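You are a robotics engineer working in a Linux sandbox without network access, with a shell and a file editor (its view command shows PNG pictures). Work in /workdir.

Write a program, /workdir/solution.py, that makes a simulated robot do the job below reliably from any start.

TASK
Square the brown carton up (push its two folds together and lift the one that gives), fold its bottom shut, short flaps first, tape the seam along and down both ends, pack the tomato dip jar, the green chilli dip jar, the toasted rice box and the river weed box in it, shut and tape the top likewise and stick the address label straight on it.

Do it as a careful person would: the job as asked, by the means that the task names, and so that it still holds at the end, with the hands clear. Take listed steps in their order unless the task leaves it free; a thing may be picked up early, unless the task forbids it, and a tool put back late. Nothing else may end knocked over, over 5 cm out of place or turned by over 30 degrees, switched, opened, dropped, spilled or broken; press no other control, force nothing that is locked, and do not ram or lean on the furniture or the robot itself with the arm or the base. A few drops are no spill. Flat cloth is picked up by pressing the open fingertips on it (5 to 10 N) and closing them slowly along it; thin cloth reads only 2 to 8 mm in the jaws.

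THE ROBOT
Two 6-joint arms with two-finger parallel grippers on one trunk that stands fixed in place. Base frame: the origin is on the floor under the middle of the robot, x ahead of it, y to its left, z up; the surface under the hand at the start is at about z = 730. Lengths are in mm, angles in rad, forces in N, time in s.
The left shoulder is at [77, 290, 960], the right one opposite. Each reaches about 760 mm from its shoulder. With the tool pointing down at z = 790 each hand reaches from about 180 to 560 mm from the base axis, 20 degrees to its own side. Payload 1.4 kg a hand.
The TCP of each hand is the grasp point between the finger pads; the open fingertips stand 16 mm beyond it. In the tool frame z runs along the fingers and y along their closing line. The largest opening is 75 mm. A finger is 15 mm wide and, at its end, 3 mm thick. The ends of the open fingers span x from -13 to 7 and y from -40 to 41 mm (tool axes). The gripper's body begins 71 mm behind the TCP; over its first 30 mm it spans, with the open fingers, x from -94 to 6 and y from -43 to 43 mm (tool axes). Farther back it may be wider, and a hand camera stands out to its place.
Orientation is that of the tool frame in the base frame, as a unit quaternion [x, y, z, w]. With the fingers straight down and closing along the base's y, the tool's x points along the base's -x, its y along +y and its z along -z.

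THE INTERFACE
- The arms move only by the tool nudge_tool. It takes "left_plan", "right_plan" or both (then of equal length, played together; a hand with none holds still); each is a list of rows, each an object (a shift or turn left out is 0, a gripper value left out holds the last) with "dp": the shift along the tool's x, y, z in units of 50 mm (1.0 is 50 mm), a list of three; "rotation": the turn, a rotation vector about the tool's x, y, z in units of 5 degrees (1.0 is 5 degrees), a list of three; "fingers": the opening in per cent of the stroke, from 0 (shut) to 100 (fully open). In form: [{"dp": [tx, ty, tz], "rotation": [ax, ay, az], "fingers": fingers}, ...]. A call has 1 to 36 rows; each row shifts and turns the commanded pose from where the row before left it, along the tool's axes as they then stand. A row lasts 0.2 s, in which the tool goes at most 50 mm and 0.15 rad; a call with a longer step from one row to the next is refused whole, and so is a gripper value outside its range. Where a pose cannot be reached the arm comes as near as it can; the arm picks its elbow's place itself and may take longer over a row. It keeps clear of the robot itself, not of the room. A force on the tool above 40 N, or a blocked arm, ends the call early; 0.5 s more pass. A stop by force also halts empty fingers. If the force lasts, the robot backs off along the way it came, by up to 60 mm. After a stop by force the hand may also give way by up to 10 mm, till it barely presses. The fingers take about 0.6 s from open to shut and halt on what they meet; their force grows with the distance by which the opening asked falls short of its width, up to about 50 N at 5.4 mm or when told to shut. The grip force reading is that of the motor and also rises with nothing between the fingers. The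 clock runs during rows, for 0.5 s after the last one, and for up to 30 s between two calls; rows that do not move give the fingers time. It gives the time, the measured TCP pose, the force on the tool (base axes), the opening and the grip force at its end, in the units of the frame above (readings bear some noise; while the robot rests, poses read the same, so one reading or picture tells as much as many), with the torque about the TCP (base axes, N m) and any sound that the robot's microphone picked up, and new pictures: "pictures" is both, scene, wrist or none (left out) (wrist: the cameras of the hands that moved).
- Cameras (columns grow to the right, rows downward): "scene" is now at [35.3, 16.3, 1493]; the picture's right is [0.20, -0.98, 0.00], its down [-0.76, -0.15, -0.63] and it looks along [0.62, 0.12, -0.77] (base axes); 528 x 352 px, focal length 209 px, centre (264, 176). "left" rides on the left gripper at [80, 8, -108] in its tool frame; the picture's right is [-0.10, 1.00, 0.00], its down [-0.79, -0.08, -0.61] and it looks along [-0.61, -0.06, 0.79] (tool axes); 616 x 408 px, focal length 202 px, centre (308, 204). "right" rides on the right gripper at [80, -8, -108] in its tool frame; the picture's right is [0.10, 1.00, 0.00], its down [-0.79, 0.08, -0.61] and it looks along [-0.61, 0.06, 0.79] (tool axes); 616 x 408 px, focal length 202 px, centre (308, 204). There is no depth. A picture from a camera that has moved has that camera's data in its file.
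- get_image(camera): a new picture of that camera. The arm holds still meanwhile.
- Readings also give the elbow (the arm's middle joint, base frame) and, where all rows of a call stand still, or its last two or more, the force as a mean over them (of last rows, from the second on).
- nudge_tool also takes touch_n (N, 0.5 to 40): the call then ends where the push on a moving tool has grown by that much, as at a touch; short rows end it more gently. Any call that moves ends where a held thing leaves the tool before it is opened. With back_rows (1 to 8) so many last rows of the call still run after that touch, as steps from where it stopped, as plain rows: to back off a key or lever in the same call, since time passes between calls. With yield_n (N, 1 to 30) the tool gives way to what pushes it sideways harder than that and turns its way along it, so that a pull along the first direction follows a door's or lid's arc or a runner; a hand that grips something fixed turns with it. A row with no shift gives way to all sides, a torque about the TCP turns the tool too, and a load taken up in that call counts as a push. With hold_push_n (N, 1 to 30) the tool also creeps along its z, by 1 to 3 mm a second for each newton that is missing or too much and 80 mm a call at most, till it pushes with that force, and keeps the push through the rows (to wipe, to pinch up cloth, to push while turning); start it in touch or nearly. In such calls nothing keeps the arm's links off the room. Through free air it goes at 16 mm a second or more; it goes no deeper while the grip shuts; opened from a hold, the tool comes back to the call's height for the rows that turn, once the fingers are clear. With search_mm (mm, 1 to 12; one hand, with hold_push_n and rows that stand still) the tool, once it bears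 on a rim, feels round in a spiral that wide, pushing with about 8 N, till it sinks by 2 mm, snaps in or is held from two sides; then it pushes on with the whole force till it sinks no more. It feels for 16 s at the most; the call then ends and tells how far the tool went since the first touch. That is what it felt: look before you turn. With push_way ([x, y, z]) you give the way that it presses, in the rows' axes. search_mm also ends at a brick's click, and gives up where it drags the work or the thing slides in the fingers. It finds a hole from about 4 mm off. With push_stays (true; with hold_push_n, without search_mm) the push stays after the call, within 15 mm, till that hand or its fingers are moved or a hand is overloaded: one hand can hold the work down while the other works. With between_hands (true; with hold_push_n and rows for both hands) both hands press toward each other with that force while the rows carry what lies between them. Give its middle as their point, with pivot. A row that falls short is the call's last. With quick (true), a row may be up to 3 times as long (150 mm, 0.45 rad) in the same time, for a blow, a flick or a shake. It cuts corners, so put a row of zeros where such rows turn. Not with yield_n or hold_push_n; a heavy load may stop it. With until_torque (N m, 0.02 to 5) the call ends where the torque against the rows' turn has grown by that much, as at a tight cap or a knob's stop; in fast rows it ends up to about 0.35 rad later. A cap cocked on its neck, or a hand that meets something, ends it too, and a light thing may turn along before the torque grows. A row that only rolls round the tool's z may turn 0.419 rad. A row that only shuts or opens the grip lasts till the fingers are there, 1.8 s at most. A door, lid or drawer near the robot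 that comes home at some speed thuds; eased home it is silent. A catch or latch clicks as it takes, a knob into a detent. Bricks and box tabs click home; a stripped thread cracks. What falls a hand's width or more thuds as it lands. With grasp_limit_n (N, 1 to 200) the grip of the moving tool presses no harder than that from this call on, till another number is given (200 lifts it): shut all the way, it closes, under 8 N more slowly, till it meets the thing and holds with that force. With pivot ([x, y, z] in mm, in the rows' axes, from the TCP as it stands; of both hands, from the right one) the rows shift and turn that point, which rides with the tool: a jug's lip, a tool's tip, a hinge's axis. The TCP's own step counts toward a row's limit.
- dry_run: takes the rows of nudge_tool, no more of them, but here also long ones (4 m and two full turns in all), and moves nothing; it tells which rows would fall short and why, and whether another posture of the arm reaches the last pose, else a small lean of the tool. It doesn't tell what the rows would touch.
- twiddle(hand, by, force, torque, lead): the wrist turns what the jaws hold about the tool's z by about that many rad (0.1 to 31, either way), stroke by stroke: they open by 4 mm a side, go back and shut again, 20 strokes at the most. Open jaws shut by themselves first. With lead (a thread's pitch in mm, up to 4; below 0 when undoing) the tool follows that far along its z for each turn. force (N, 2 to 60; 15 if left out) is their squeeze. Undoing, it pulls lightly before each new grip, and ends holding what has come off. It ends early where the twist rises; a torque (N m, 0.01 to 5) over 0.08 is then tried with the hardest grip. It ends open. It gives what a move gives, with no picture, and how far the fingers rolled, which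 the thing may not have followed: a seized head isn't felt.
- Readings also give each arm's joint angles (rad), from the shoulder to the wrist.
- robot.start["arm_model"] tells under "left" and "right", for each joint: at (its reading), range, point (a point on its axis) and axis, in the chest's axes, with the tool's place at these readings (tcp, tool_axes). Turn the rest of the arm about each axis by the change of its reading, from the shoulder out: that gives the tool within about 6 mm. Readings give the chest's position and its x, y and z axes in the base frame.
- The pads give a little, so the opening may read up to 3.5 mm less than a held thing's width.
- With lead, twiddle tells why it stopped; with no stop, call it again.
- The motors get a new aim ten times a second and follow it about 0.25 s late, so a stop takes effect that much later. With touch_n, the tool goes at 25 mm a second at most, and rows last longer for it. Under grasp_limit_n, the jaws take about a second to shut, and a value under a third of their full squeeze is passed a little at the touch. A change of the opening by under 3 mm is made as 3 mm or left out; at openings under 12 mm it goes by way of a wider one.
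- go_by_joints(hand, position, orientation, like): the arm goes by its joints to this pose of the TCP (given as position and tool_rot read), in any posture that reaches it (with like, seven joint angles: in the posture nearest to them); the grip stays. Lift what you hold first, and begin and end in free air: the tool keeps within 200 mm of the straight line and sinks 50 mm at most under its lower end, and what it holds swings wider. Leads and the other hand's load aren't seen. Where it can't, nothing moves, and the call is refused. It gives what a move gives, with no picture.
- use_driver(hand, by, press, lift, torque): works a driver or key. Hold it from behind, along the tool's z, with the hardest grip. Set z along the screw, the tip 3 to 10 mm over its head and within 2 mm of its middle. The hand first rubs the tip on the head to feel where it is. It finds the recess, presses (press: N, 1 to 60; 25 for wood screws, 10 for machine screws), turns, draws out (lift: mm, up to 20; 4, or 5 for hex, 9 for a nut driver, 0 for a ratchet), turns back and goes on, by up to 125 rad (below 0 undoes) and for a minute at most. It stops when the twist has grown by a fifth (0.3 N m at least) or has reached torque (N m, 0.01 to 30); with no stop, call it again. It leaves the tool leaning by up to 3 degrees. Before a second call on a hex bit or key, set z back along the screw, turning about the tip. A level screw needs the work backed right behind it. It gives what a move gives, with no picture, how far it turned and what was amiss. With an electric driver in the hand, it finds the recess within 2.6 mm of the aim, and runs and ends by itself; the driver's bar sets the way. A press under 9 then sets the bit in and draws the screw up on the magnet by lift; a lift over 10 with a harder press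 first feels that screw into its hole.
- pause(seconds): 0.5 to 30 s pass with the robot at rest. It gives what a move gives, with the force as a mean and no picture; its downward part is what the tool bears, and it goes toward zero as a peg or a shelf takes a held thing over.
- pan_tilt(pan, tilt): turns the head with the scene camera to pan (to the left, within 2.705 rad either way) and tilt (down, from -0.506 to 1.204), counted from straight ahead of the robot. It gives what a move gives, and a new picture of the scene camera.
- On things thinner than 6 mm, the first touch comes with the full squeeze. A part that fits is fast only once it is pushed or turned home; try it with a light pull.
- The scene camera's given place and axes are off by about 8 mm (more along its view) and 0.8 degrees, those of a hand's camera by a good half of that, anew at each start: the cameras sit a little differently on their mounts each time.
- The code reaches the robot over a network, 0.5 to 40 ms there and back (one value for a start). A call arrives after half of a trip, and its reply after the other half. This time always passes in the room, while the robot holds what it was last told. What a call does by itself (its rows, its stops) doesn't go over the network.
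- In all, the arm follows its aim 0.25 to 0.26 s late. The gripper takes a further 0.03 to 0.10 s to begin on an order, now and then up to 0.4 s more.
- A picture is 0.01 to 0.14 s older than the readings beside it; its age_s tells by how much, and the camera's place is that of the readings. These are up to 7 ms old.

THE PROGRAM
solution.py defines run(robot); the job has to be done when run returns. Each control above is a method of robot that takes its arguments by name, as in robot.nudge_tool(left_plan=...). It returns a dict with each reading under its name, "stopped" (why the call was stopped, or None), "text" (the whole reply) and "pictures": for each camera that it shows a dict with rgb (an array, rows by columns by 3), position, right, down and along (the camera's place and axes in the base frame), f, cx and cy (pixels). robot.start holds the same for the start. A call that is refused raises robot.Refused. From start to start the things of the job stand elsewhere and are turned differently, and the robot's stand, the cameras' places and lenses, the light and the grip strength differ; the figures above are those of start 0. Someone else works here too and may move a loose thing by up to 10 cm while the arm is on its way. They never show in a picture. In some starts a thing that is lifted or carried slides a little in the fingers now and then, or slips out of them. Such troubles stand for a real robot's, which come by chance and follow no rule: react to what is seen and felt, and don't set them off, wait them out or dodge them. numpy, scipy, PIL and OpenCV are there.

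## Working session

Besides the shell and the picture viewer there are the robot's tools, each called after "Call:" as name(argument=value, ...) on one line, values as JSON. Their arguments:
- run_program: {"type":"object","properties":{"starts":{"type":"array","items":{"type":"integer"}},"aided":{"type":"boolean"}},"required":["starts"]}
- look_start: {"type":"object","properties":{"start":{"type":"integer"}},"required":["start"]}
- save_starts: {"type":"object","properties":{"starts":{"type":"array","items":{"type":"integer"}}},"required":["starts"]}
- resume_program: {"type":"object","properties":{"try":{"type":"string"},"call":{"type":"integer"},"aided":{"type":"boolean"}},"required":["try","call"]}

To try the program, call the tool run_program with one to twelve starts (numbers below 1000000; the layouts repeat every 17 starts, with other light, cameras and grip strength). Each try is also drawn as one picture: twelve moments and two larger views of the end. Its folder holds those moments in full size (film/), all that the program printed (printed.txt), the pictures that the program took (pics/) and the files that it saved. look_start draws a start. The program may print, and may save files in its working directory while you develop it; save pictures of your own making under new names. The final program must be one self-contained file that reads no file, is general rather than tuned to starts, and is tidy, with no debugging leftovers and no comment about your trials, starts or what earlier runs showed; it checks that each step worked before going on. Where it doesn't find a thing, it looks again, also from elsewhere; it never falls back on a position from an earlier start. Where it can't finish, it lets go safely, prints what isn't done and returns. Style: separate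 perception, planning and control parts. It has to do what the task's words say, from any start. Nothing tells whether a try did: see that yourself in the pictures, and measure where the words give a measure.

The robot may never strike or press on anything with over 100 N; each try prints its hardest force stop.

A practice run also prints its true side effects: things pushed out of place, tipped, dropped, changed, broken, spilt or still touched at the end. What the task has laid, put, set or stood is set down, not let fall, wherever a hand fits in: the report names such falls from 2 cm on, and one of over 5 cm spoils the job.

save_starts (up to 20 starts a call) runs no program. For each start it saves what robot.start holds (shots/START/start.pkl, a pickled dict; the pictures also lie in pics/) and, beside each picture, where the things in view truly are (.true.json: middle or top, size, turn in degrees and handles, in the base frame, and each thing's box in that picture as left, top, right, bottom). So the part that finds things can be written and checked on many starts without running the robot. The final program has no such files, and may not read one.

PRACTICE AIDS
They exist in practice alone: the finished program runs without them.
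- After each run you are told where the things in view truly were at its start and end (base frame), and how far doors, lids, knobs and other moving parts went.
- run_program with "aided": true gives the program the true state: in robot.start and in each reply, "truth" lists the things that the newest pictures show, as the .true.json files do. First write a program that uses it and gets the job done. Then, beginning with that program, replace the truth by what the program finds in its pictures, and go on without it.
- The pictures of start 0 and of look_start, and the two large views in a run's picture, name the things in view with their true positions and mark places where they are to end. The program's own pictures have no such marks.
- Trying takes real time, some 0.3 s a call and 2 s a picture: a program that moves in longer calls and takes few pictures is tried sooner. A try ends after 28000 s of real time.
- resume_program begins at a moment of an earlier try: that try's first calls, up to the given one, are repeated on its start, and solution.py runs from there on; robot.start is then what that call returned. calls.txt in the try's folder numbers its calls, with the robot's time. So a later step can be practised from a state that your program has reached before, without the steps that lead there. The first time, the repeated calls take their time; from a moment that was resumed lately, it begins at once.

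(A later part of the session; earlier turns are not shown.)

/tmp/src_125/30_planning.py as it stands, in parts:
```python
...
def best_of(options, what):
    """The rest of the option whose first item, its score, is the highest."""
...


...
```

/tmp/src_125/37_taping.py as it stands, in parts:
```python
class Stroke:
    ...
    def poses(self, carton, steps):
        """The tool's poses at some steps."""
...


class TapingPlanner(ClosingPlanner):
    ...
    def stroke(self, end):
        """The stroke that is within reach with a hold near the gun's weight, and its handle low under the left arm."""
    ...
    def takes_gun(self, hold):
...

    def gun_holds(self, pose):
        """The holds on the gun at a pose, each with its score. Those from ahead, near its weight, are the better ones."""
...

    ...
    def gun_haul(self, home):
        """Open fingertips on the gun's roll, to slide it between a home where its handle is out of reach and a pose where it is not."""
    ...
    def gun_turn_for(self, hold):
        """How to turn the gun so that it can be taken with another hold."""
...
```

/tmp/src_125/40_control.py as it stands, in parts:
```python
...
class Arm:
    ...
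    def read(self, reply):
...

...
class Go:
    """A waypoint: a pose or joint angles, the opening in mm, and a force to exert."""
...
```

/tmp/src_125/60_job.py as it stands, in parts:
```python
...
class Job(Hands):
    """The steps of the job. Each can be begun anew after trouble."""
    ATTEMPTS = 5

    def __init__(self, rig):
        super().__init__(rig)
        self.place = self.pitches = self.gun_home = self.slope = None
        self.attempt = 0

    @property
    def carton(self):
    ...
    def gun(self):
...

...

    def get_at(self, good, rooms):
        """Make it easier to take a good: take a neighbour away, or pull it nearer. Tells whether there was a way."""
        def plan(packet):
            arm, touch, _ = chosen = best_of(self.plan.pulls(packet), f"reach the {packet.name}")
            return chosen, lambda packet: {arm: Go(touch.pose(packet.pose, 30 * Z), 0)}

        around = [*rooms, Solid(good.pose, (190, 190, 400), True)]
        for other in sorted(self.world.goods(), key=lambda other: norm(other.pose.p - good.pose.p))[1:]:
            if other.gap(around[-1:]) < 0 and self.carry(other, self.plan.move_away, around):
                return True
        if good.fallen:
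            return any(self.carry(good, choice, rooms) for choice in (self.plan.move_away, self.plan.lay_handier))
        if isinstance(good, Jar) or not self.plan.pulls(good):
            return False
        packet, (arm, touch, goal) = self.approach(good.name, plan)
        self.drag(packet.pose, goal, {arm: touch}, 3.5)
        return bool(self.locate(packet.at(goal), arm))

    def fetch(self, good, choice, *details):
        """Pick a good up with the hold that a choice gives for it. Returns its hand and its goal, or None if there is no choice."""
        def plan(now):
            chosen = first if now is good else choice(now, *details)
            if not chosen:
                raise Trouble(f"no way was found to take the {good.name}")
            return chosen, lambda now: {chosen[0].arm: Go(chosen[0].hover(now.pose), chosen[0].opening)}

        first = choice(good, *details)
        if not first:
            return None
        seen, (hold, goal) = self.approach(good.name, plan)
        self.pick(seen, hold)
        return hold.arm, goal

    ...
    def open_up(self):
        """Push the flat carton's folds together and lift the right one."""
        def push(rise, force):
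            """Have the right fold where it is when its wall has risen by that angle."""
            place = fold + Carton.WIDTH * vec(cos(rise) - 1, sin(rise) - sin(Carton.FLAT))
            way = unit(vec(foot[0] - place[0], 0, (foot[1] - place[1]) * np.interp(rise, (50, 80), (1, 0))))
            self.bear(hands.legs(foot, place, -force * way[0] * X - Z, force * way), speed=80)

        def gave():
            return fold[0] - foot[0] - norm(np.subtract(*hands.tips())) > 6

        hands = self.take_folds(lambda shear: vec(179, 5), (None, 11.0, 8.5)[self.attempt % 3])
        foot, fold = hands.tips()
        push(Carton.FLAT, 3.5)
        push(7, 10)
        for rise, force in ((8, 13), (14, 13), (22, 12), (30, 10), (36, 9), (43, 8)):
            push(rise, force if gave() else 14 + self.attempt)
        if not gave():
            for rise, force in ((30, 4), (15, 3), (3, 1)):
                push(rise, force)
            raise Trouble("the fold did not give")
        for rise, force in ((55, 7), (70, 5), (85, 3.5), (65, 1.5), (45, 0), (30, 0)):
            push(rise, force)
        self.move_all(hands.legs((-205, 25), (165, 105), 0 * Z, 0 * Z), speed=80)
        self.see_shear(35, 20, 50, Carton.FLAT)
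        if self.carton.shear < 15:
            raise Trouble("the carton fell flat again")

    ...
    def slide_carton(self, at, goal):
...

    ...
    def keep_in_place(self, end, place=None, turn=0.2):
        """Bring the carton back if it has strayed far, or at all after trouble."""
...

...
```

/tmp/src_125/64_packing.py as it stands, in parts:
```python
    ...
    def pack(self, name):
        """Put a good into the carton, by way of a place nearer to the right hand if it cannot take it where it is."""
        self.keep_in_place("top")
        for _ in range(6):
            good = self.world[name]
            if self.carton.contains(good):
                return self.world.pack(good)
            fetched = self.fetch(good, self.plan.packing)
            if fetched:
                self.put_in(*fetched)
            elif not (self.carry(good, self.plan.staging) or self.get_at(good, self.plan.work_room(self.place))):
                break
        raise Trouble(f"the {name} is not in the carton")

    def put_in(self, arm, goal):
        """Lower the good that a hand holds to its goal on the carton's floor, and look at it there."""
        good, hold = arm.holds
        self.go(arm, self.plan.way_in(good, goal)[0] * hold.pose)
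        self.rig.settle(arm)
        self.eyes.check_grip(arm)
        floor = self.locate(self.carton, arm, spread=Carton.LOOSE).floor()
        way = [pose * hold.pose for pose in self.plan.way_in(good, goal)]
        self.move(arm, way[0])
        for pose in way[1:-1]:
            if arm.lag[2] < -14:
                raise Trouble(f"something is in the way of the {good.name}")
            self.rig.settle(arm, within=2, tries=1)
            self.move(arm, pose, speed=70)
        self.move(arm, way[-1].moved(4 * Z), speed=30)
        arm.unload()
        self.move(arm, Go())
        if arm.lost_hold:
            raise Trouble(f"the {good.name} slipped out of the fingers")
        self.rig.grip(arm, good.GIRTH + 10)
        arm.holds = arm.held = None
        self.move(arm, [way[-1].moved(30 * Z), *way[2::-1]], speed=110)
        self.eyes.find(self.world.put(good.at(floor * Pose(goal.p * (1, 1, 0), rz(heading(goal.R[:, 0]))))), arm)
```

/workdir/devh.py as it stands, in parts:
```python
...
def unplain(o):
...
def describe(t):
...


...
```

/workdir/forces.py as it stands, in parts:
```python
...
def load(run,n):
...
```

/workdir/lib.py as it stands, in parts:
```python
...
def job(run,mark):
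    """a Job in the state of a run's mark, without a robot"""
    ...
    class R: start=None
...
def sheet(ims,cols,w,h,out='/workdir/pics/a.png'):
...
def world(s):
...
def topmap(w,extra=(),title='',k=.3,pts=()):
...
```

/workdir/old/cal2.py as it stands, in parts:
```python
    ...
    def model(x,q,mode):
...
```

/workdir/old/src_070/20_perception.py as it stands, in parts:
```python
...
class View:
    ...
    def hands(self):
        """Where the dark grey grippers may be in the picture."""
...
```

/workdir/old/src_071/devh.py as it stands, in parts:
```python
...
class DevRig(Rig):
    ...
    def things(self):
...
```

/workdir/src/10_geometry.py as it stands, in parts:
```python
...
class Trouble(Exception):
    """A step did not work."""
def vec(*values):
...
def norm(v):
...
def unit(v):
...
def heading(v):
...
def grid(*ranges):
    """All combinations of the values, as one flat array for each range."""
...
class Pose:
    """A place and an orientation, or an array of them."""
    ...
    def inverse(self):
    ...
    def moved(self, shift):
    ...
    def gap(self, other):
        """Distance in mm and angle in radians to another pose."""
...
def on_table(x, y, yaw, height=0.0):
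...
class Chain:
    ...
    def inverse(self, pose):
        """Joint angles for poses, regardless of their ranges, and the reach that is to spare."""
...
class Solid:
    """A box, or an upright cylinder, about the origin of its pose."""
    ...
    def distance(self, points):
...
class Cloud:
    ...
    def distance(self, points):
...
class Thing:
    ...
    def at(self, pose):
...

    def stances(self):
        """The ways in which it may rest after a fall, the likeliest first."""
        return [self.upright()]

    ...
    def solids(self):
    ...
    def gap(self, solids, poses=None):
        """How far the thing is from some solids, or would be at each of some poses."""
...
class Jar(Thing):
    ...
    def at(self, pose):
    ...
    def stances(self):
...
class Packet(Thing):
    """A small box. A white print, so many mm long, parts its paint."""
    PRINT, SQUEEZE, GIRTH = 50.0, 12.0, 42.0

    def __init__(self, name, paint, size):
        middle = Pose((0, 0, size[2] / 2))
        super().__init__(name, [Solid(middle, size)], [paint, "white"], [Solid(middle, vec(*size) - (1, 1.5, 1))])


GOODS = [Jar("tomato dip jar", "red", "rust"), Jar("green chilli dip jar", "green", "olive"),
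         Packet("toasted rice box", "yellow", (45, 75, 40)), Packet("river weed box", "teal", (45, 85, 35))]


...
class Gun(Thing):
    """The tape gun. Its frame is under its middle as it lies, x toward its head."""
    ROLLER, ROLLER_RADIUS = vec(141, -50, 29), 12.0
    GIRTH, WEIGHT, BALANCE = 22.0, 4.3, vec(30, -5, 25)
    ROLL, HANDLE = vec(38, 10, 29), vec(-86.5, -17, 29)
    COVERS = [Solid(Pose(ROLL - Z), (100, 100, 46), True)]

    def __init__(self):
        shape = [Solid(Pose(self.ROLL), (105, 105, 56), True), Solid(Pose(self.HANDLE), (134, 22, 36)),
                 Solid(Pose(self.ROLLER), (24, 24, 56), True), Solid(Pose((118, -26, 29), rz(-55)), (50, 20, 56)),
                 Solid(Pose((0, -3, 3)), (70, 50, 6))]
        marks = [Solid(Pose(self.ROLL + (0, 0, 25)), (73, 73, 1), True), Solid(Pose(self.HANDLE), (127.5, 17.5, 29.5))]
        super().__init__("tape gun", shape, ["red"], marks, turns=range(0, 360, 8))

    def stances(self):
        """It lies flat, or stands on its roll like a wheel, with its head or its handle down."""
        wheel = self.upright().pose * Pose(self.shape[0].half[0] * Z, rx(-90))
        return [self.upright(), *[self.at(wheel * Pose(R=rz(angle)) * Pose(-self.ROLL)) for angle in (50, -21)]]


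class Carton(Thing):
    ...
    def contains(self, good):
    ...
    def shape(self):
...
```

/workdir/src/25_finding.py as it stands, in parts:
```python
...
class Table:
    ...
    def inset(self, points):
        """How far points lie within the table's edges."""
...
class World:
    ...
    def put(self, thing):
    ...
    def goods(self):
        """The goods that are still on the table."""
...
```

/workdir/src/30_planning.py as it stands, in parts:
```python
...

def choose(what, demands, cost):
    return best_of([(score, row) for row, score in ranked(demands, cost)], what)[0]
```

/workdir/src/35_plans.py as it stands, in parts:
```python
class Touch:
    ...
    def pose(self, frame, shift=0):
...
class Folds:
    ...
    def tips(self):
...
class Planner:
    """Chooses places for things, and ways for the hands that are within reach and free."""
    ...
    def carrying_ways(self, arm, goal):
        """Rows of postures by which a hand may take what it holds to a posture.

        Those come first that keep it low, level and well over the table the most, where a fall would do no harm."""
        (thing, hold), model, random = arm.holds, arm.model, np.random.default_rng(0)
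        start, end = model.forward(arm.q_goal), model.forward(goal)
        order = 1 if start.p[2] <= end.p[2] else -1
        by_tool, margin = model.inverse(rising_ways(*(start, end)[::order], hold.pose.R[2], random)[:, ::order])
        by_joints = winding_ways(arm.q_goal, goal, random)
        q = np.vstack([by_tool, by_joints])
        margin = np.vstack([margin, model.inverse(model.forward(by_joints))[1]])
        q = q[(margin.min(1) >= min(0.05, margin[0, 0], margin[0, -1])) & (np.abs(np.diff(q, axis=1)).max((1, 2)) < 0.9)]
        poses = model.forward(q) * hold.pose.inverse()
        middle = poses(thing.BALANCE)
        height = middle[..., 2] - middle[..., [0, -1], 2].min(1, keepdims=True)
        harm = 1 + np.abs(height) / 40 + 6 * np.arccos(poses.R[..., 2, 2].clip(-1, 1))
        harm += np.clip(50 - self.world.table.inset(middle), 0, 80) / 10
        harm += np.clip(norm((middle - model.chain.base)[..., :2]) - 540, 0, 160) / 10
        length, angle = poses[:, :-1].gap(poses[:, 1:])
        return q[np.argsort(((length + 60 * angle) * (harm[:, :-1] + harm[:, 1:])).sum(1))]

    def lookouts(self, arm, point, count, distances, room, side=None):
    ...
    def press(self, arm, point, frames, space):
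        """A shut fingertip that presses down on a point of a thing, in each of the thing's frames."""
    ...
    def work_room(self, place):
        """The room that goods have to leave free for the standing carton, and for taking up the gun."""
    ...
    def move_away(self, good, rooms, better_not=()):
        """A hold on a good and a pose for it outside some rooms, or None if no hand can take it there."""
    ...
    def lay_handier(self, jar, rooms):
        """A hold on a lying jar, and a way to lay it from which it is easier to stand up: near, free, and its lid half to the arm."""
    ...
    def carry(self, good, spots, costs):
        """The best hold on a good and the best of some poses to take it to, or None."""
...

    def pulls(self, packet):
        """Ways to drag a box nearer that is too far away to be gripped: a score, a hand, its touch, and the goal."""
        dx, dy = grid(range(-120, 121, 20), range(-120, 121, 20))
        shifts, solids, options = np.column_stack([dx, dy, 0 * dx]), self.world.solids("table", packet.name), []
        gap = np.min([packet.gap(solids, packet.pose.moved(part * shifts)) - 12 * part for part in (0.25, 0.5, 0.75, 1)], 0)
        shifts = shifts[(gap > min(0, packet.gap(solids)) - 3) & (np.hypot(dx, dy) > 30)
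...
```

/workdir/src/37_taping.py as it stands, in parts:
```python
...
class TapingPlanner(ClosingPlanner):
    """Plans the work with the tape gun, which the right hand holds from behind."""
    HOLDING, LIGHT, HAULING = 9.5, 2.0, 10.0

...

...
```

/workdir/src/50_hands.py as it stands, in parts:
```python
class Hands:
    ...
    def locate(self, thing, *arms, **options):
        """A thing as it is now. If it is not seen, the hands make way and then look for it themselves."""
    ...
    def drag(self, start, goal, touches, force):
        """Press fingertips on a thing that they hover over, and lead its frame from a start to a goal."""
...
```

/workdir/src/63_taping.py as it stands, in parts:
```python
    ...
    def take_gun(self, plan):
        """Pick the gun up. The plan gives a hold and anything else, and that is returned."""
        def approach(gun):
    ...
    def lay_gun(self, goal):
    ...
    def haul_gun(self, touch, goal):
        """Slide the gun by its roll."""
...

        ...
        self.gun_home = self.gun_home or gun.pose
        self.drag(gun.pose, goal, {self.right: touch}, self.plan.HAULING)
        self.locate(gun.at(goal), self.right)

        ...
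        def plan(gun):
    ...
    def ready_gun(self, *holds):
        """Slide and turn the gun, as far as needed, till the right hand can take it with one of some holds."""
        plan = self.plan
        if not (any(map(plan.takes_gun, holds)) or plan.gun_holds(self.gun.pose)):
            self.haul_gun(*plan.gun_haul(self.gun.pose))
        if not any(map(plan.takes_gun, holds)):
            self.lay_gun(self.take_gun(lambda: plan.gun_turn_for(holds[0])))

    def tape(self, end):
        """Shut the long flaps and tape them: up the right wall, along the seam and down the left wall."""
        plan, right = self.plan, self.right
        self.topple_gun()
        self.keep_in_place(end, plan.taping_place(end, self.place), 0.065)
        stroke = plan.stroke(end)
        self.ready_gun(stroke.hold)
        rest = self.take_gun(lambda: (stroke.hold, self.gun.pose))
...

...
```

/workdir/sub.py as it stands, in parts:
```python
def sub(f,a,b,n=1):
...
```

```bash
cd /workdir && export OMP_NUM_THREADS=1 OPENBLAS_NUM_THREADS=1 && cat > /tmp/s.py <<'E'
from lib import *
j=job('125_start80','tomato'); P=j.plan; W=j.world; name='green chilli dip jar'
for a in (j.left,j.right): a.q_goal=a.model.inverse(Planner.PARKS[a.name])[0]
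for n in ('toasted rice box','river weed box'): del W.things[n]
jar=W[name]; C=W['carton']; rooms=P.work_room(j.place); rng=np.random.default_rng(1)
n=0; t0=time.time()
while n<26 and time.time()-t0<270:
    x,y,yaw=rng.uniform(330,540),rng.uniform(-60,150),rng.uniform(0,360)
    g=jar.at(on_table(x,y,yaw)).stances()[1]; g=g.at(g.pose.moved(-33*g.pose.R[:,2]*(1,1,0)))
    W.put(C); gap=g.gap(C.solids())
    if not -4<gap<70 or g.gap(W.solids('table','carton',name))<0: continue
    n+=1; W.put(g); out=[]
    for sh in ((0,0),(20,-60),(30,-110)):
        W.put(C.at(C.pose.moved(vec(*sh,0))))
        r='A' if P.move_away(g,rooms) else 'h' if P.lay_handier(g,rooms) else '-'
        out.append(r)
        if r!='-': break
    print(round(x),round(y),'lid->',round(heading(g.pose.R[:,2])),'gap',round(gap),out,flush=True)
E
timeout 400 python - < /tmp/s.py | grep -v plan
```

```text
529 5 lid-> 62 gap 0 ['A']
504 26 lid-> 108 gap -1 ['A']
373 -5 lid-> -180 gap 22 ['-', 'h']
389 42 lid-> -97 gap 48 ['h']
532 92 lid-> 105 gap 66 ['A']
493 69 lid-> -120 gap 29 ['-', 'A']
437 47 lid-> -179 gap 23 ['A']
370 -43 lid-> -142 gap 3 ['-', 'A']
518 29 lid-> 122 gap 15 ['A']
365 19 lid-> 24 gap 50 ['h']
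331 -5 lid-> 62 gap 52 ['A']
482 77 lid-> 65 gap 36 ['A']
512 73 lid-> -158 gap 40 ['A']
402 54 lid-> -19 gap 48 ['h']
539 -9 lid-> 2 gap 0 ['-', '-', 'h']
345 -6 lid-> -175 gap 40 ['-', 'h']
418 80 lid-> 74 gap 60 ['A']
407 34 lid-> 42 gap 39 ['h']
353 -17 lid-> 12 gap 27 ['h']
396 6 lid-> 118 gap 14 ['A']
489 65 lid-> -120 gap 25 ['-', 'A']
475 45 lid-> -62 gap 3 ['-', 'h']
491 50 lid-> -36 gap 17 ['-', 'h']
533 24 lid-> 16 gap 15 ['-', 'h']
369 22 lid-> -7 gap 45 ['-', 'h']
461 86 lid-> 98 gap 46 ['A']
```

```bash
cd /workdir && sed -n 764,777p runs/125_start72/log.txt | cut -c1-170; for s in 74 76; do echo; grep -nE "AMONG|!!|DROP|plan (staging|move_away|lay_h)" runs/125_start$s/log.txt | sed -n '/!!/,$p' | cut -c1-210; done; echo; grep -nE "AMONG|!!" runs/125_start80/log.txt | head -5 | cut -c1-250
```

```text
[810] plan lay_handier 0.1s Hold(left <[ 0.  5. 59.] x[   0.    0. -100.] z[  -0. -100.   -0.]> 66.0) <[378.  60. 757.] x[-99.  17.   0.] z[17. 98. -5.]>
[811]      R [ 133. -566.  986.] lag[-1.  1. -1.] w64.3
[812]      L [473.  56. 814.] lag[ 2. -1. -1.] w65.6
[814] find ['left'] green  [416.  35. 757.] yaw 110 | moved [-1.  1. -0.] | TRUE [([450.0, 48.0, 756.0], -72.0, 90)]
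[815]      L [472.  57. 810.] lag[ 2. -1.  3.] w65.6
[816]      L [474.  56. 813.] lag[-0.  0. -0.] w65.6
[817]      L [471.  56. 765.] lag[ 0. -0. -2.] w65.6
[818]      L [475.  54. 767.] lag[-3.  1. -4.] w65.6
[819]      L [476.  53. 749.] lag[-5.  2. -6.] w65.6
[820]      L [476.  53. 748.] lag[-5.  2. -5.] w42.7
[821]    STOP stopped in row 3 (left hand): the held thing left the tool; the commanded pose is now the measured one
[821]      L [479.  55. 775.] lag[0. 0. 0.] w0.0
[821] !! chilli Trouble('a move ended early: stopped in row 3 (left hand): the held thing left the tool; the commanded pose is now the measured one') pack:3461 get_at:291
[822]      L [480.  54. 777.] lag[-1.  1. -2.] w0.0 R [ 134. -565.  986.] lag[-2. -0. -0.] w64.3

507:[538] !! chilli Trouble('dropped on purpose') pack:3460 put_in:3468 go:2672 dropping:3834
518:[553] AMONG green  [445.  65. 757.] yaw 126 [ 0.8  0.6 -0.1] [-0.   1.  -0.1] TRUE [([470.0, 84.0, 756.0], 126.0, 90)]
520:[553] plan staging 1.6s None
521:[553] plan move_away 0.2s None
522:[553] plan move_away 0.4s Hold(left <[ 0. 24. 36.] x[  0.  77. -64.] z[ -0. -64. -77.]> 75) <[ 393. -271.  730.] x[91. 41.  0.] z[  0.   0. 100.]>
544:[573] plan staging 1.4s None
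545:[573] plan move_away 0.2s None
546:[573] plan move_away 0.1s None
547:[573] plan lay_handier 0.2s Hold(right <[ 0.  4. 56.] x[ -0. -57. -82.] z[ -0. -82.  57.]> 75) <[378.  64. 757.] x[-95.  31.   0.] z[31. 95. -5.]>
571:[595] plan staging 1.4s Hold(left <[ 0.  4. 62.] x[ -0. -50.  87.] z[ -0. -87. -50.]> 75) <[413.  64. 730.] x[-57.  82.   0.] z[  0.   0. 100.]>
661:[685] plan staging 0.7s Hold(left <[ 0.  0. 31.] x[  0.  87. -50.] z[ -0. -50. -87.]> 75) <[408.  59. 730.] x[39. 92.  0.] z[  0.   0. 100.]>

48:[71] !! square Trouble('a move ended early: stopped in row 6 (left hand): the held thing left the tool; the commanded pose is now the measured one') square_up:2982 make_room:2958 clear:2895 <genexpr>:2895 ca
59:[87] AMONG tomato [444.  90. 730.] yaw 5 [ 0. -0.  1.] [-0.  0.  1.] TRUE [([443.0, 91.0, 763.0], -77.0, 0)]
63:[89] plan move_away 0.6s Hold(left <[ 0.  0. 62.] x[-100.    0.    0.] z[   0.    0. -100.]> 75) <[482. 168. 730.] x[100.   8.   0.] z[  0.   0. 100.]>
74:[99] !! square Trouble('the grip missed the tomato dip jar') square_up:2982 make_room:2958 clear:2895 <genexpr>:2895 carry:2940 fetch:2935 pick:2781
84:[113] AMONG tomato [358.  65. 730.] yaw 5 [0. 0. 1.] [-0. -0.  1.] TRUE [([357.0, 65.0, 763.0], -78.0, 0)]
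88:[115] plan move_away 0.6s Hold(left <[ 0.  0. 62.] x[-97. -26.   0.] z[   0.    0. -100.]> 75) <[482. 153. 730.] x[100.  -3.   0.] z[  0.   0. 100.]>
204:[241] !! up1 Trouble('the grip missed the flap') set_up:3071 upend:3092 grip_card:2824
582:[621] plan staging 5.4s Hold(left <[ 0.  0. 62.] x[-100.    0.    0.] z[   0.    0. -100.]> 75) <[378.  77. 730.] x[100.  -4.   0.] z[  0.   0. 100.]>
598:[634] !! chilli Trouble('a move ended early: stopped in row 15 (left hand): the held thing left the tool; the commanded pose is now the measured one') pack:3461 carry:2941 set_down:2790 go:2672 dropping:383
609:[650] AMONG green  [413.  97. 730.] yaw -0 [-0.  0.  1.] [ 0. -0.  1.] TRUE [([414.0, 98.0, 763.0], 80.0, 0)]
624:[663] DROP green chilli dip jar [360.  70. 835.] 1.0
627:[665] !! chilli Trouble('dropped on purpose') pack:3460 put_in:3468 go:2672 dropping:3834
638:[680] AMONG green  [393.  87. 757.] yaw 128 [ 0.8  0.6 -0.1] [ 0.   1.  -0.1] TRUE [([417.0, 107.0, 756.0], 126.0, 90)]
640:[680] plan staging 2.2s None
641:[680] plan move_away 0.4s Hold(right <[ 0. 24. 36.] x[  0.  87. -50.] z[ -0. -50. -87.]> 59.0) <[ 381. -268.  730.] x[-95.  31.   0.] z[  0.   0. 100.]>
661:[698] plan staging 1.7s None
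662:[698] plan move_away 0.2s Hold(left <[ 0.  0. 31.] x[  0.  87. -50.] z[ -0. -50. -87.]> 75) <[603.  49. 730.] x[78. 63.  0.] z[  0.   0. 100.]>
683:[717] plan staging 1.7s None
684:[717] plan move_away 0.1s None
685:[717] plan lay_handier 0.3s Hold(right <[ 0.  4. 56.] x[ -0. -57. -82.] z[ -0. -82.  57.]> 75) <[334.   7. 757.] x[-96.  28.   0.] z[28. 96. -5.]>
708:[738] plan staging 1.9s Hold(left <[ 0.  4. 63.] x[ -0. -71.  71.] z[ -0. -71. -71.]> 75) <[368.  77. 730.] x[-65.  76.   0.] z[  0.   0. 100.]>
766:[796] plan staging 0.9s Hold(right <[ 0.  0. 36.] x[ -0. -94.  34.] z[ -0. -34. -94.]> 75) <[ 381. -298.  730.] x[-95.  31.   0.] z[  0.   0. 100.]>
816:[844] plan staging 0.8s Hold(left <[ 0. 12. 31.] x[  0.  77. -64.] z[ -0. -64. -77.]> 59.0) <[364.   2. 730.] x[ 94. -35.   0.] z[  0.   0. 100.]>

122:[148] !! square Trouble('a move ended early: stopped in row 4 (right hand): the held thing left the tool; the commanded pose is now the measured one') square_up:2983 open_up:3025 push:3009 bear:2655 bear:2493 move:2396 play:3703 play:2460
419:[471] !! tape1 Trouble('a move ended early: stopped in row 6 (right hand): the held thing left the tool; the commanded pose is now the measured one') tape:3370 go:2672 dropping:3835 move:2649 move:2396 play:3703 play:2460
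430:[487] AMONG tape g [ 546. -483.  730.] yaw 57 [-0.  0.  1.] [-0. -0.  1.] TRUE []
726:[773] !! chilli Trouble('dropped on purpose') pack:3460 put_in:3468 go:2672 dropping:3834
737:[788] AMONG green  [394.  45. 757.] yaw 52 [ 0.8 -0.6 -0.1] [ 0.   1.  -0.1] TRUE [([425.0, 27.0, 756.0], 53.0, 90)]
```

```bash
cd /workdir && for d in runs/12[2-5]_start*; do echo "$(basename $d): $(grep -E '!!' $d/log.txt | sed -E "s/^\[[0-9]+\] !! //; s/Trouble\(.//; s/.\) .*//; s/a move ended early: stopped in row [0-9]+ //" | cut -c1-60 | uniq -c | sed -E 's/^ +//' | tr '\n' '|' | cut -c1-330)"; done
```

```text
122_start34: 1 square the grip missed the toasted rice box|1 tape1 the roller left its way|
122_start35: 
122_start36: 1 square (left hand): the held thing left the tool; the comman|1 square the river weed box was not found|1 tape1 no way was found to lead the tape gun|3 tape1 no way was found to pinch the carton|
122_start38: 
122_start39: 1 up1 (right hand): the force on the tool passed its limit at |1 put the tape gun back (right hand): the held thing left the |
122_start40: 1 tape1 (right hand): the held thing left the tool; the comman|3 tape1 no way was found to reach the tape gun|
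122_start41: 
122_start42: 1 tomato (left hand): the held thing left the tool; the comman|1 chilli (right hand): the held thing left the tool; the comma|3 chilli the green chilli dip jar was not found|
122_start43: 1 chilli (left hand): the held thing left the tool; the comman|
122_start44: 4 up1 the carton was not found|
122_start47: 1 fold1 the right hand cannot reach a place|1 chilli (right hand): the held thing left the tool; the comma|3 chilli the green chilli dip jar was not found|
122_start49: 1 tape1 the roller left its way|3 tape1 the bottom did not stay shut|
123_start36: 1 rice the grip missed the toasted rice box|4 tape2 no free way for the arm was found|
123_start37: 
123_start40: 
123_start42: 2 tape1 (right hand): the held thing left the tool; the comman|2 tape1 no way was found to reach the tape gun|
123_start44: 1 tape1 the tape on the bottom has a gap|
123_start45: 1 square (left hand): the force on the tool passed its limit a|4 up1 no way was found to stand the carton up|
123_start46: 
123_start47: 1 tomato (left hand): the held thing left the tool; the comman|1 tape2 the roller left its way|
123_start48: 1 square the grip missed the tomato dip jar|1 fold2 (left hand): the arm was blocked; the commanded pose i|
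123_start49: 
123_start50: 1 square (left hand): the force on the tool passed its limit a|1 fold1 (left hand): the arm was blocked; the commanded pose i|
123_start58: 4 fold1 the right hand cannot reach a place|
124_start51: 
124_start52: 
124_start54: 
124_start55: 
124_start56: 
124_start57: 
124_start59: 
124_start60: 
124_start61: 
124_start62: 
124_start63: 
124_start65: 
125_start53: 1 tape1 the grip missed the tape gun|
125_start68: 1 chilli dropped on purpose|1 tape2 dropped on purpose|4 tape2 the tape gun was not found|
125_start69: 1 chilli dropped on purpose|1 chilli something is in the way of the green chilli dip jar|1 chilli the green chilli dip jar was not found|1 chilli the grip missed the river weed box|1 chilli the green chilli dip jar is not in the carton|
125_start71: 1 chilli the grip missed the green chilli dip jar|1 chilli dropped on purpose|3 chilli the green chilli dip jar was not found|
125_start72: 1 square (right hand): the held thing left the tool; the comma|1 square the grip missed the toasted rice box|1 square (right hand): the held thing left the tool; the comma|1 chilli dropped on purpose|1 chilli (left hand): the held thing left the tool; the comman|3 chilli the green chilli dip jar is not in the carton|
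125_start73: 1 tomato the grip missed the tomato dip jar|1 tomato (right hand): the held thing left the tool; the comma|1 tomato the grip missed the tomato dip jar|2 tomato the tomato dip jar was not found|
125_start74: 1 chilli dropped on purpose|
125_start75: 1 tape2 dropped on purpose|4 tape2 no way was found to reach the tape gun|
125_start76: 1 square (left hand): the held thing left the tool; the comman|1 square the grip missed the tomato dip jar|1 up1 the grip missed the flap|1 chilli (left hand): the held thing left the tool; the comman|1 chilli dropped on purpose|
125_start77: 1 tape1 (right hand): the held thing left the tool; the comman|4 tape1 the tape gun was not found|
125_start79: 1 square (right hand): the held thing left the tool; the comma|1 square the grip missed the toasted rice box|1 tape2 dropped on purpose|4 tape2 the tape gun was not found|
125_start80: 1 square (right hand): the held thing left the tool; the comma|1 tape1 (right hand): the held thing left the tool; the comman|1 chilli dropped on purpose|4 chilli the green chilli dip jar is not in the carton|
```

```bash
cd /workdir && export OMP_NUM_THREADS=1 OPENBLAS_NUM_THREADS=1 && for r in 122_start40 123_start42 125_start75; do grep -E "AMONG|find \[.*tape g|DROP" runs/$r/log.txt | tail -1 | cut -c1-150; done; cat > /tmp/s.py <<'E'
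from lib import *
ims=[]
for run,mark in (('122_start40','fold1'),('123_start42','fold1'),('125_start75','fold2'),('125_start68','fold2')):
    j=job(run,mark); P=j.plan; W=j.world
    S=pickle.load(open(f'/workdir/runs/{run}/snaps.pkl','rb')); vars(W).update(unplain(S['fail']['world']))
    print(run,describe(j.gun),W.table.pose.p.round(0),heading(W.table.pose.R[:,0]).round(0),W.table.half.round(0),W.table.leaflet[0].p.round(0))
    st=P.stroke('bottom' if mark=='fold1' else 'top'); g=j.gun.at(st.poses(j.carton,st.waiting)[0]*st.hold.pose.inverse())
    ims.append(topmap(W,g.solids(),run,.45))
sheet(ims,2,480,345)
E
timeout 400 python - < /tmp/s.py | grep -v plan
```

```text
[320] find ['right'] tape g [ 536. -515.  730.] yaw 40 | moved [ 2.  2. -0.] | TRUE [([538.0, -514.0, 759.0], 41.0, 0)]
[449] find ['right'] tape g [ 554. -483.  730.] yaw 41 | moved [-4. -1.  0.] | TRUE [([558.0, -481.0, 759.0], 41.0, 0)]
[885] AMONG tape g [ 690. -400.  730.] yaw 124 [-0. -0.  1.] [-0. -0.  1.] TRUE []
122_start40 tape g [ 617. -520.  730.] yaw 60 [ 675. -224.  730.] 1.0 [324. 401.] [ 803. -226.  730.]
123_start42 tape g [ 691. -329.  730.] yaw 107 [ 624. -178.  730.] 0.0 [324. 398.] [ 752. -186.  730.]
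125_start75 tape g [ 690. -400.  730.] yaw 124 [ 618. -235.  730.] -0.0 [321. 399.] [ 743. -242.  730.]
125_start68 tape g [ 590. -431.  730.] yaw 112 [ 568. -182.  730.] 0.0 [320. 398.] [ 676. -174.  730.]
```

View /workdir/pics/a.png

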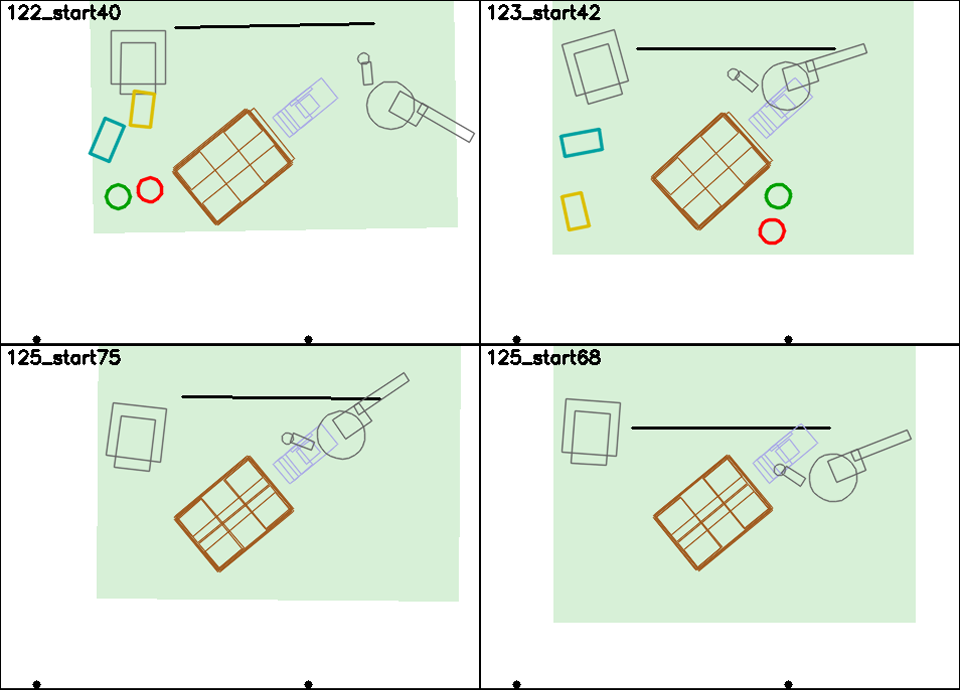

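```bash
cd /workdir && export OMP_NUM_THREADS=1 OPENBLAS_NUM_THREADS=1 && cat > /tmp/mc.py <<'E'
from lib import *
def trial(j,hold,pose):
    P=j.plan; W=j.world; W.put(j.gun.at(pose)); out=''
    for _ in range(4):
        if P.takes_gun(hold): return out+' OK'
        try:
            if P.gun_holds(j.gun.pose):
                try:
                    h,goal=P.gun_turn_for(hold); W.put(j.gun.at(goal)); out+=' turn'; continue
                except Trouble: out+=' (noturn)'
            t,goal=P.gun_haul(j.gun.pose); out+=f' haul{(goal.p-j.gun.pose.p)[:2]}p{np.degrees(np.arccos(-t.R[2,2])):.0f}'; W.put(j.gun.at(goal))
        except Trouble as e: return out+' FAIL '+str(e)
    return out+' FAIL loop'
rng=np.random.default_rng(2); t0=time.time()
for run,mark,first in (('122_start40','fold1',(617,-520,60)),('123_start42','fold1',(691,-329,107)),('125_start75','fold2',(690,-400,124))):
    j=job(run,mark); W=j.world
    for a in (j.left,j.right): a.q_goal=a.model.inverse(Planner.PARKS[a.name])[0]
    hold=j.plan.stroke('bottom' if mark=='fold1' else 'top').hold; n=0
    print(run,first,trial(j,hold,on_table(*first)))
    while n<12:
        x,y,yaw=rng.uniform(480,760),rng.uniform(-580,-260),rng.uniform(20,220)
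        pose=on_table(x,y,yaw)*Pose(-Gun.ROLL*(1,1,0))
        if j.gun.at(pose).gap(W.solids('table','tape gun'))<-8 or W.table.inset(pose(Gun.BALANCE))<15: continue
        n+=1; print('  ',round(x),round(y),round(yaw),'r',round(np.hypot(x-60,y+300)),trial(j,hold,pose),flush=True)
print(time.time()-t0)
E
timeout 500 python - < /tmp/mc.py | grep -v plan
```

```text
122_start40 (617, -520, 60)  haul[-125.   25.]p42 OK
   553 -484 183 r 527  turn OK
   506 -388 166 r 454  turn OK
   533 -562 75 r 541  haul[-50.  75.]p30 turn OK
   664 -400 50 r 612  haul[-125.    0.]p42 OK
   601 -366 105 r 545  haul[-175.  -75.]p30 turn OK
   590 -520 89 r 574  haul[-100.  100.]p30 turn OK
   674 -546 41 r 662  FAIL no way was found to reach the tape gun
   718 -374 101 r 662  FAIL no way was found to reach the tape gun
   625 -390 192 r 572  FAIL no way was found to reach the tape gun
   575 -413 63 r 527  haul[-50.   0.]p30 OK
   508 -568 160 r 522  turn OK
   588 -268 138 r 529  FAIL no way was found to reach the tape gun
123_start42 (691, -329, 107)  FAIL no way was found to reach the tape gun
   528 -522 141 r 518  turn OK
   512 -574 187 r 528  turn OK
   508 -436 118 r 468  turn OK
   622 -271 65 r 563  haul[-100. -150.]p30 OK
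   484 -485 22 r 462  OK
   494 -455 93 r 461  turn OK
   539 -439 80 r 499  turn OK
   532 -434 154 r 490  turn OK
   504 -498 144 r 486  turn OK
   594 -268 141 r 535  FAIL no way was found to reach the tape gun
   751 -566 197 r 740  FAIL no way was found to reach the tape gun
   637 -352 59 r 579  haul[-100.  -50.]p30 OK
125_start75 (690, -400, 124)  FAIL no way was found to reach the tape gun
   537 -497 113 r 517  turn OK
   581 -357 37 r 524  turn OK
   523 -455 134 r 488  turn OK
   598 -485 150 r 569  haul[-200.  100.]p30 turn OK
   535 -559 186 r 541  turn OK
   680 -504 35 r 653  FAIL no way was found to reach the tape gun
   689 -566 160 r 683  FAIL no way was found to reach the tape gun
   559 -424 198 r 515  turn OK
   548 -430 91 r 505  haul[-100.    0.]p15 turn OK
   533 -428 56 r 490  OK
   685 -495 22 r 655  turn OK
   523 -442 140 r 484  turn OK
43.705798864364624
```

```bash
cd /workdir && export OMP_NUM_THREADS=1 OPENBLAS_NUM_THREADS=1 && cat > /tmp/e.py <<'E'
from sub import sub
# pulling, for boxes and the gun
s=open('src/35_plans.py').read(); i=s.index('    def pulls(self, packet):')
open('src/35_plans.py','w').write(s[:i]+'''    def pulls(self, thing):
        """Ways to drag a thing nearer that is too far away to be gripped: a score, a hand, its touch, and the goal."""
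        dx, dy = grid(range(-120, 121, 20), range(-120, 121, 20))
        shifts, solids, options = np.column_stack([dx, dy, 0 * dx]), self.world.solids("table", thing.name), []
        gap = np.min([thing.gap(solids, thing.pose.moved(part * shifts)) - 12 * part for part in (0.25, 0.5, 0.75, 1)], 0)
        shifts = shifts[(gap > min(0, thing.gap(solids)) - 3) & (np.hypot(dx, dy) > 30)
                        & (self.world.table.inset(thing.pose.p + shifts) > 50)]
        for arm in (self.left, self.right):
            reach = norm((thing.pose.p + shifts - arm.model.chain.base)[:, :2])
            nearer = np.nonzero(reach < norm((thing.pose.p - arm.model.chain.base)[:2]) - 25)[0]
            for i in nearer[np.argsort(reach[nearer])[:4]]:
                point = thing.pulling_point(unit(shifts[i]) @ thing.pose.R)
                goal, space = thing.pose.moved(shifts[i]), self.space(arm, 0, touch=[thing], other=None)
                options += [(score - reach[i] / 100, arm, touch, goal)
                            for touch, score in self.press(arm, point, [thing.pose, goal], space)]
        return options

    def carton_aside(self, jar):
        """A free pose for the standing carton that leaves a fallen jar beside it more room, or None."""
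        carton = self.world["carton"]
        dx, dy = grid(range(-20, 41, 20), range(-120, 121, 20))
        goals = carton.pose.moved(np.column_stack([dx, dy, 0 * dx]))
        balls, others = carton.balls(carton.pose), self.world.solids("table", "carton", jar.name)
        free = (distance(others, goals[:, None](balls[:, :3])) - balls[:, 3]).min(1) > -5
        free &= self.world.table.inset(goals.p) > 120
        room = jar.gap(carton.solids(), carton.pose * goals.inverse() * jar.pose)
        best = np.argmax(np.where(free, np.minimum(room, 100) - np.hypot(dx, dy) / 4, -np.inf))
        return goals[best] if free[best] and room[best] > jar.gap(carton.solids()) + 25 else None
''')
sub('10','''    PRINT, SQUEEZE, GIRTH = 50.0, 12.0, 42.0
''','''    PRINT, SQUEEZE, GIRTH, DRAGGING = 50.0, 12.0, 42.0, 3.5
''')
sub('10','''[Solid(middle, vec(*size) - (1, 1.5, 1))])
''','''[Solid(middle, vec(*size) - (1, 1.5, 1))])

    def pulling_point(self, way):
        """Where a fingertip presses to drag it along a way."""
        return 2 * self.shape[0].half[2] * Z - 6 * way
''')
sub('10','GIRTH, WEIGHT, BALANCE = 22.0, 4.3, vec(30, -5, 25)','GIRTH, WEIGHT, BALANCE, DRAGGING = 22.0, 4.3, vec(30, -5, 25), 10.0')
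sub('10','''    def stances(self):
        """It lies flat,''','''    def pulling_point(self, way):
        return self.ROLL + 28 * Z + 25 * way

    def stances(self):
        """It lies flat,''')
sub('37','HOLDING, LIGHT, HAULING = 9.5, 2.0, 10.0','HOLDING, LIGHT = 9.5, 2.0')
sub('63','self.plan.HAULING','gun.DRAGGING')
sub('30','''def choose(what, demands, cost):''','''def feasible(plan, *details):
    """What a plan gives, or None if it finds no way."""
    try:
        return plan(*details)
    except Trouble:
        return None


def choose(what, demands, cost):''')
s=open('src/60_job.py').read(); a=s.index('    def get_at(self'); b=s.index('    def fetch(self')
open('src/60_job.py','w').write(s[:a]+'''    def get_at(self, good, rooms):
        """Make it easier to take a good: take a neighbour away, or pull it nearer. Tells whether there was a way."""
        around = [*rooms, Solid(good.pose, (190, 190, 400), True)]
        for other in sorted(self.world.goods(), key=lambda other: norm(other.pose.p - good.pose.p))[1:]:
            if other.gap(around[-1:]) < 0 and self.carry(other, self.plan.move_away, around):
                return True
        if good.fallen:
            return self.carry(good, self.plan.lay_handier, rooms)
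        return isinstance(good, Packet) and self.pull(good)

    def pull(self, thing):
        """Drag a thing nearer by a fingertip. Tells whether there was a way."""
        def plan(thing):
            arm, touch, _ = chosen = best_of(self.plan.pulls(thing), f"reach the {thing.name}")
            return chosen, lambda thing: {arm: Go(touch.pose(thing.pose, 30 * Z), 0)}

        if not self.plan.pulls(thing):
            return False
        thing, (arm, touch, goal) = self.approach(thing.name, plan)
        self.drag(thing.pose, goal, {arm: touch}, thing.DRAGGING)
        return bool(self.locate(thing.at(goal), arm))

'''+s[b:])
s=open('src/63_taping.py').read(); a=s.index('        plan = self.plan\n        if not (any(map'); b=s.index('    def tape(self')
open('src/63_taping.py','w').write(s[:a]+'''        plan = self.plan
        for _ in range(5):
            if any(map(plan.takes_gun, holds)):
                return
            if feasible(plan.gun_turn_for, holds[0]):
                self.lay_gun(self.take_gun(lambda: plan.gun_turn_for(holds[0])))
            elif haul := feasible(plan.gun_haul, self.gun.pose):
                self.haul_gun(*haul)
            elif not self.pull(self.gun):
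                break
        raise Trouble("no way was found to reach the tape gun")

'''+s[b:])
s=open('src/64_packing.py').read(); a=s.index('        self.keep_in_place("top")'); b=s.index('    def put_in(self')
open('src/64_packing.py','w').write(s[:a]+'''        self.stand_jars_up()
        self.keep_in_place("top")
        for _ in range(6):
            good = self.world[name]
            if self.carton.contains(good):
                return self.world.pack(good)
            fetched = self.fetch(good, self.plan.packing)
            if fetched:
                self.put_in(*fetched)
            elif not (self.carry(good, self.plan.staging) or self.get_at(good, self.plan.work_room(self.place))):
                break
        raise Trouble(f"the {name} is not in the carton")

    def stand_jars_up(self):
        """Stand up again the jars that have fallen over on the table. If need be, the carton makes way for that."""
        rooms = self.plan.work_room(self.place)
        for _ in range(8):
            jar = next((good for good in self.world.goods() if good.fallen), None)
            if jar is None:
                return
            if not (self.carry(jar, self.plan.move_away, rooms) or self.get_at(jar, rooms)):
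                goal = self.plan.carton_aside(jar)
                if goal is None:
                    break
                self.slide_carton(20 * Y, goal)
        raise Trouble("a fallen jar could not be stood up")

'''+s[b:])
sub('35','''        harm += np.clip(50 - self.world.table.inset(middle), 0, 80) / 10
        harm += np.clip(norm((middle - model.chain.base)[..., :2]) - 540, 0, 160) / 10
''','''        harm += np.clip(norm((middle - model.chain.base)[..., :2]) - 540, 0, 160) / 10
        inset = self.world.table.inset(middle)
        harm = harm * np.interp(inset, (0, 250), (4, 1)) + np.clip(50 - inset, 0, 80) / 5
''')
sub('60','ATTEMPTS = 5','ATTEMPTS = 8')
sub('60','        self.attempt = 0\n','        self.attempt = self.squarings = 0\n')
sub('60','''(None, 11.0, 8.5)[self.attempt % 3])
        foot, fold = hands.tips()
''','''(None, 11.0, 8.5)[self.squarings % 3])
        foot, fold = hands.tips()
        self.squarings += 1
''')
sub('60','14 + self.attempt)','13 + min(self.squarings, 5))')
E
python /tmp/e.py; grep -n "attempt" src/*.py | cut -c1-170; sed -i "s/^            t,goal=P.gun_haul(j.gun.pose);/            if not feasible(P.gun_haul,j.gun.pose):\n                a,t,goal=best_of(P.pulls(j.gun),'pull'); out+=f' pull{(goal.p-j.gun.pose.p)[:2]}z{t.R[2].round(2)}'; W.put(j.gun.at(goal)); continue\n&/" /tmp/mc.py; timeout 500 python - < /tmp/mc.py | grep -E "pull|FAIL"
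```

```text
src/60_job.py:14:        self.attempt = self.squarings = 0
src/60_job.py:330:        self.bring_to_place(end, place or self.place, (14, min(turn, 0.1)) if self.attempt else (28, turn))
src/70_run.py:19:        """Do a step, if need be in several attempts. Tells whether it is done."""
src/70_run.py:20:        for self.attempt in range(self.ATTEMPTS):
   674 -546 41 r 662  pull[-120.  120.]z[-0.1 -0.6 -0.8] OK
   718 -374 101 r 662  pull[-120.    0.]z[-0.3 -0.6 -0.8] haul[-175.  -75.]p30 turn OK
   625 -390 192 r 572  pull[-120.   40.]z[-0.2  0.3 -0.9] turn OK
   588 -268 138 r 529  FAIL no way was found to pull
123_start42 (691, -329, 107)  pull[-120.  -80.]z[-0.2 -0.4 -0.9] turn OK
   594 -268 141 r 535  FAIL no way was found to pull
   751 -566 197 r 740  pull[-120.   40.]z[-0.1 -0.8 -0.5] pull[-120.   80.]z[-0.2 -0.4 -0.9] turn OK
125_start75 (690, -400, 124)  pull[-120.    0.]z[-0.1 -0.5 -0.9] turn OK
   680 -504 35 r 653  pull[-120.    0.]z[-0.1 -0.6 -0.8] OK
   689 -566 160 r 683  pull[-120.  100.]z[-0.1 -0.7 -0.7] turn OK
```

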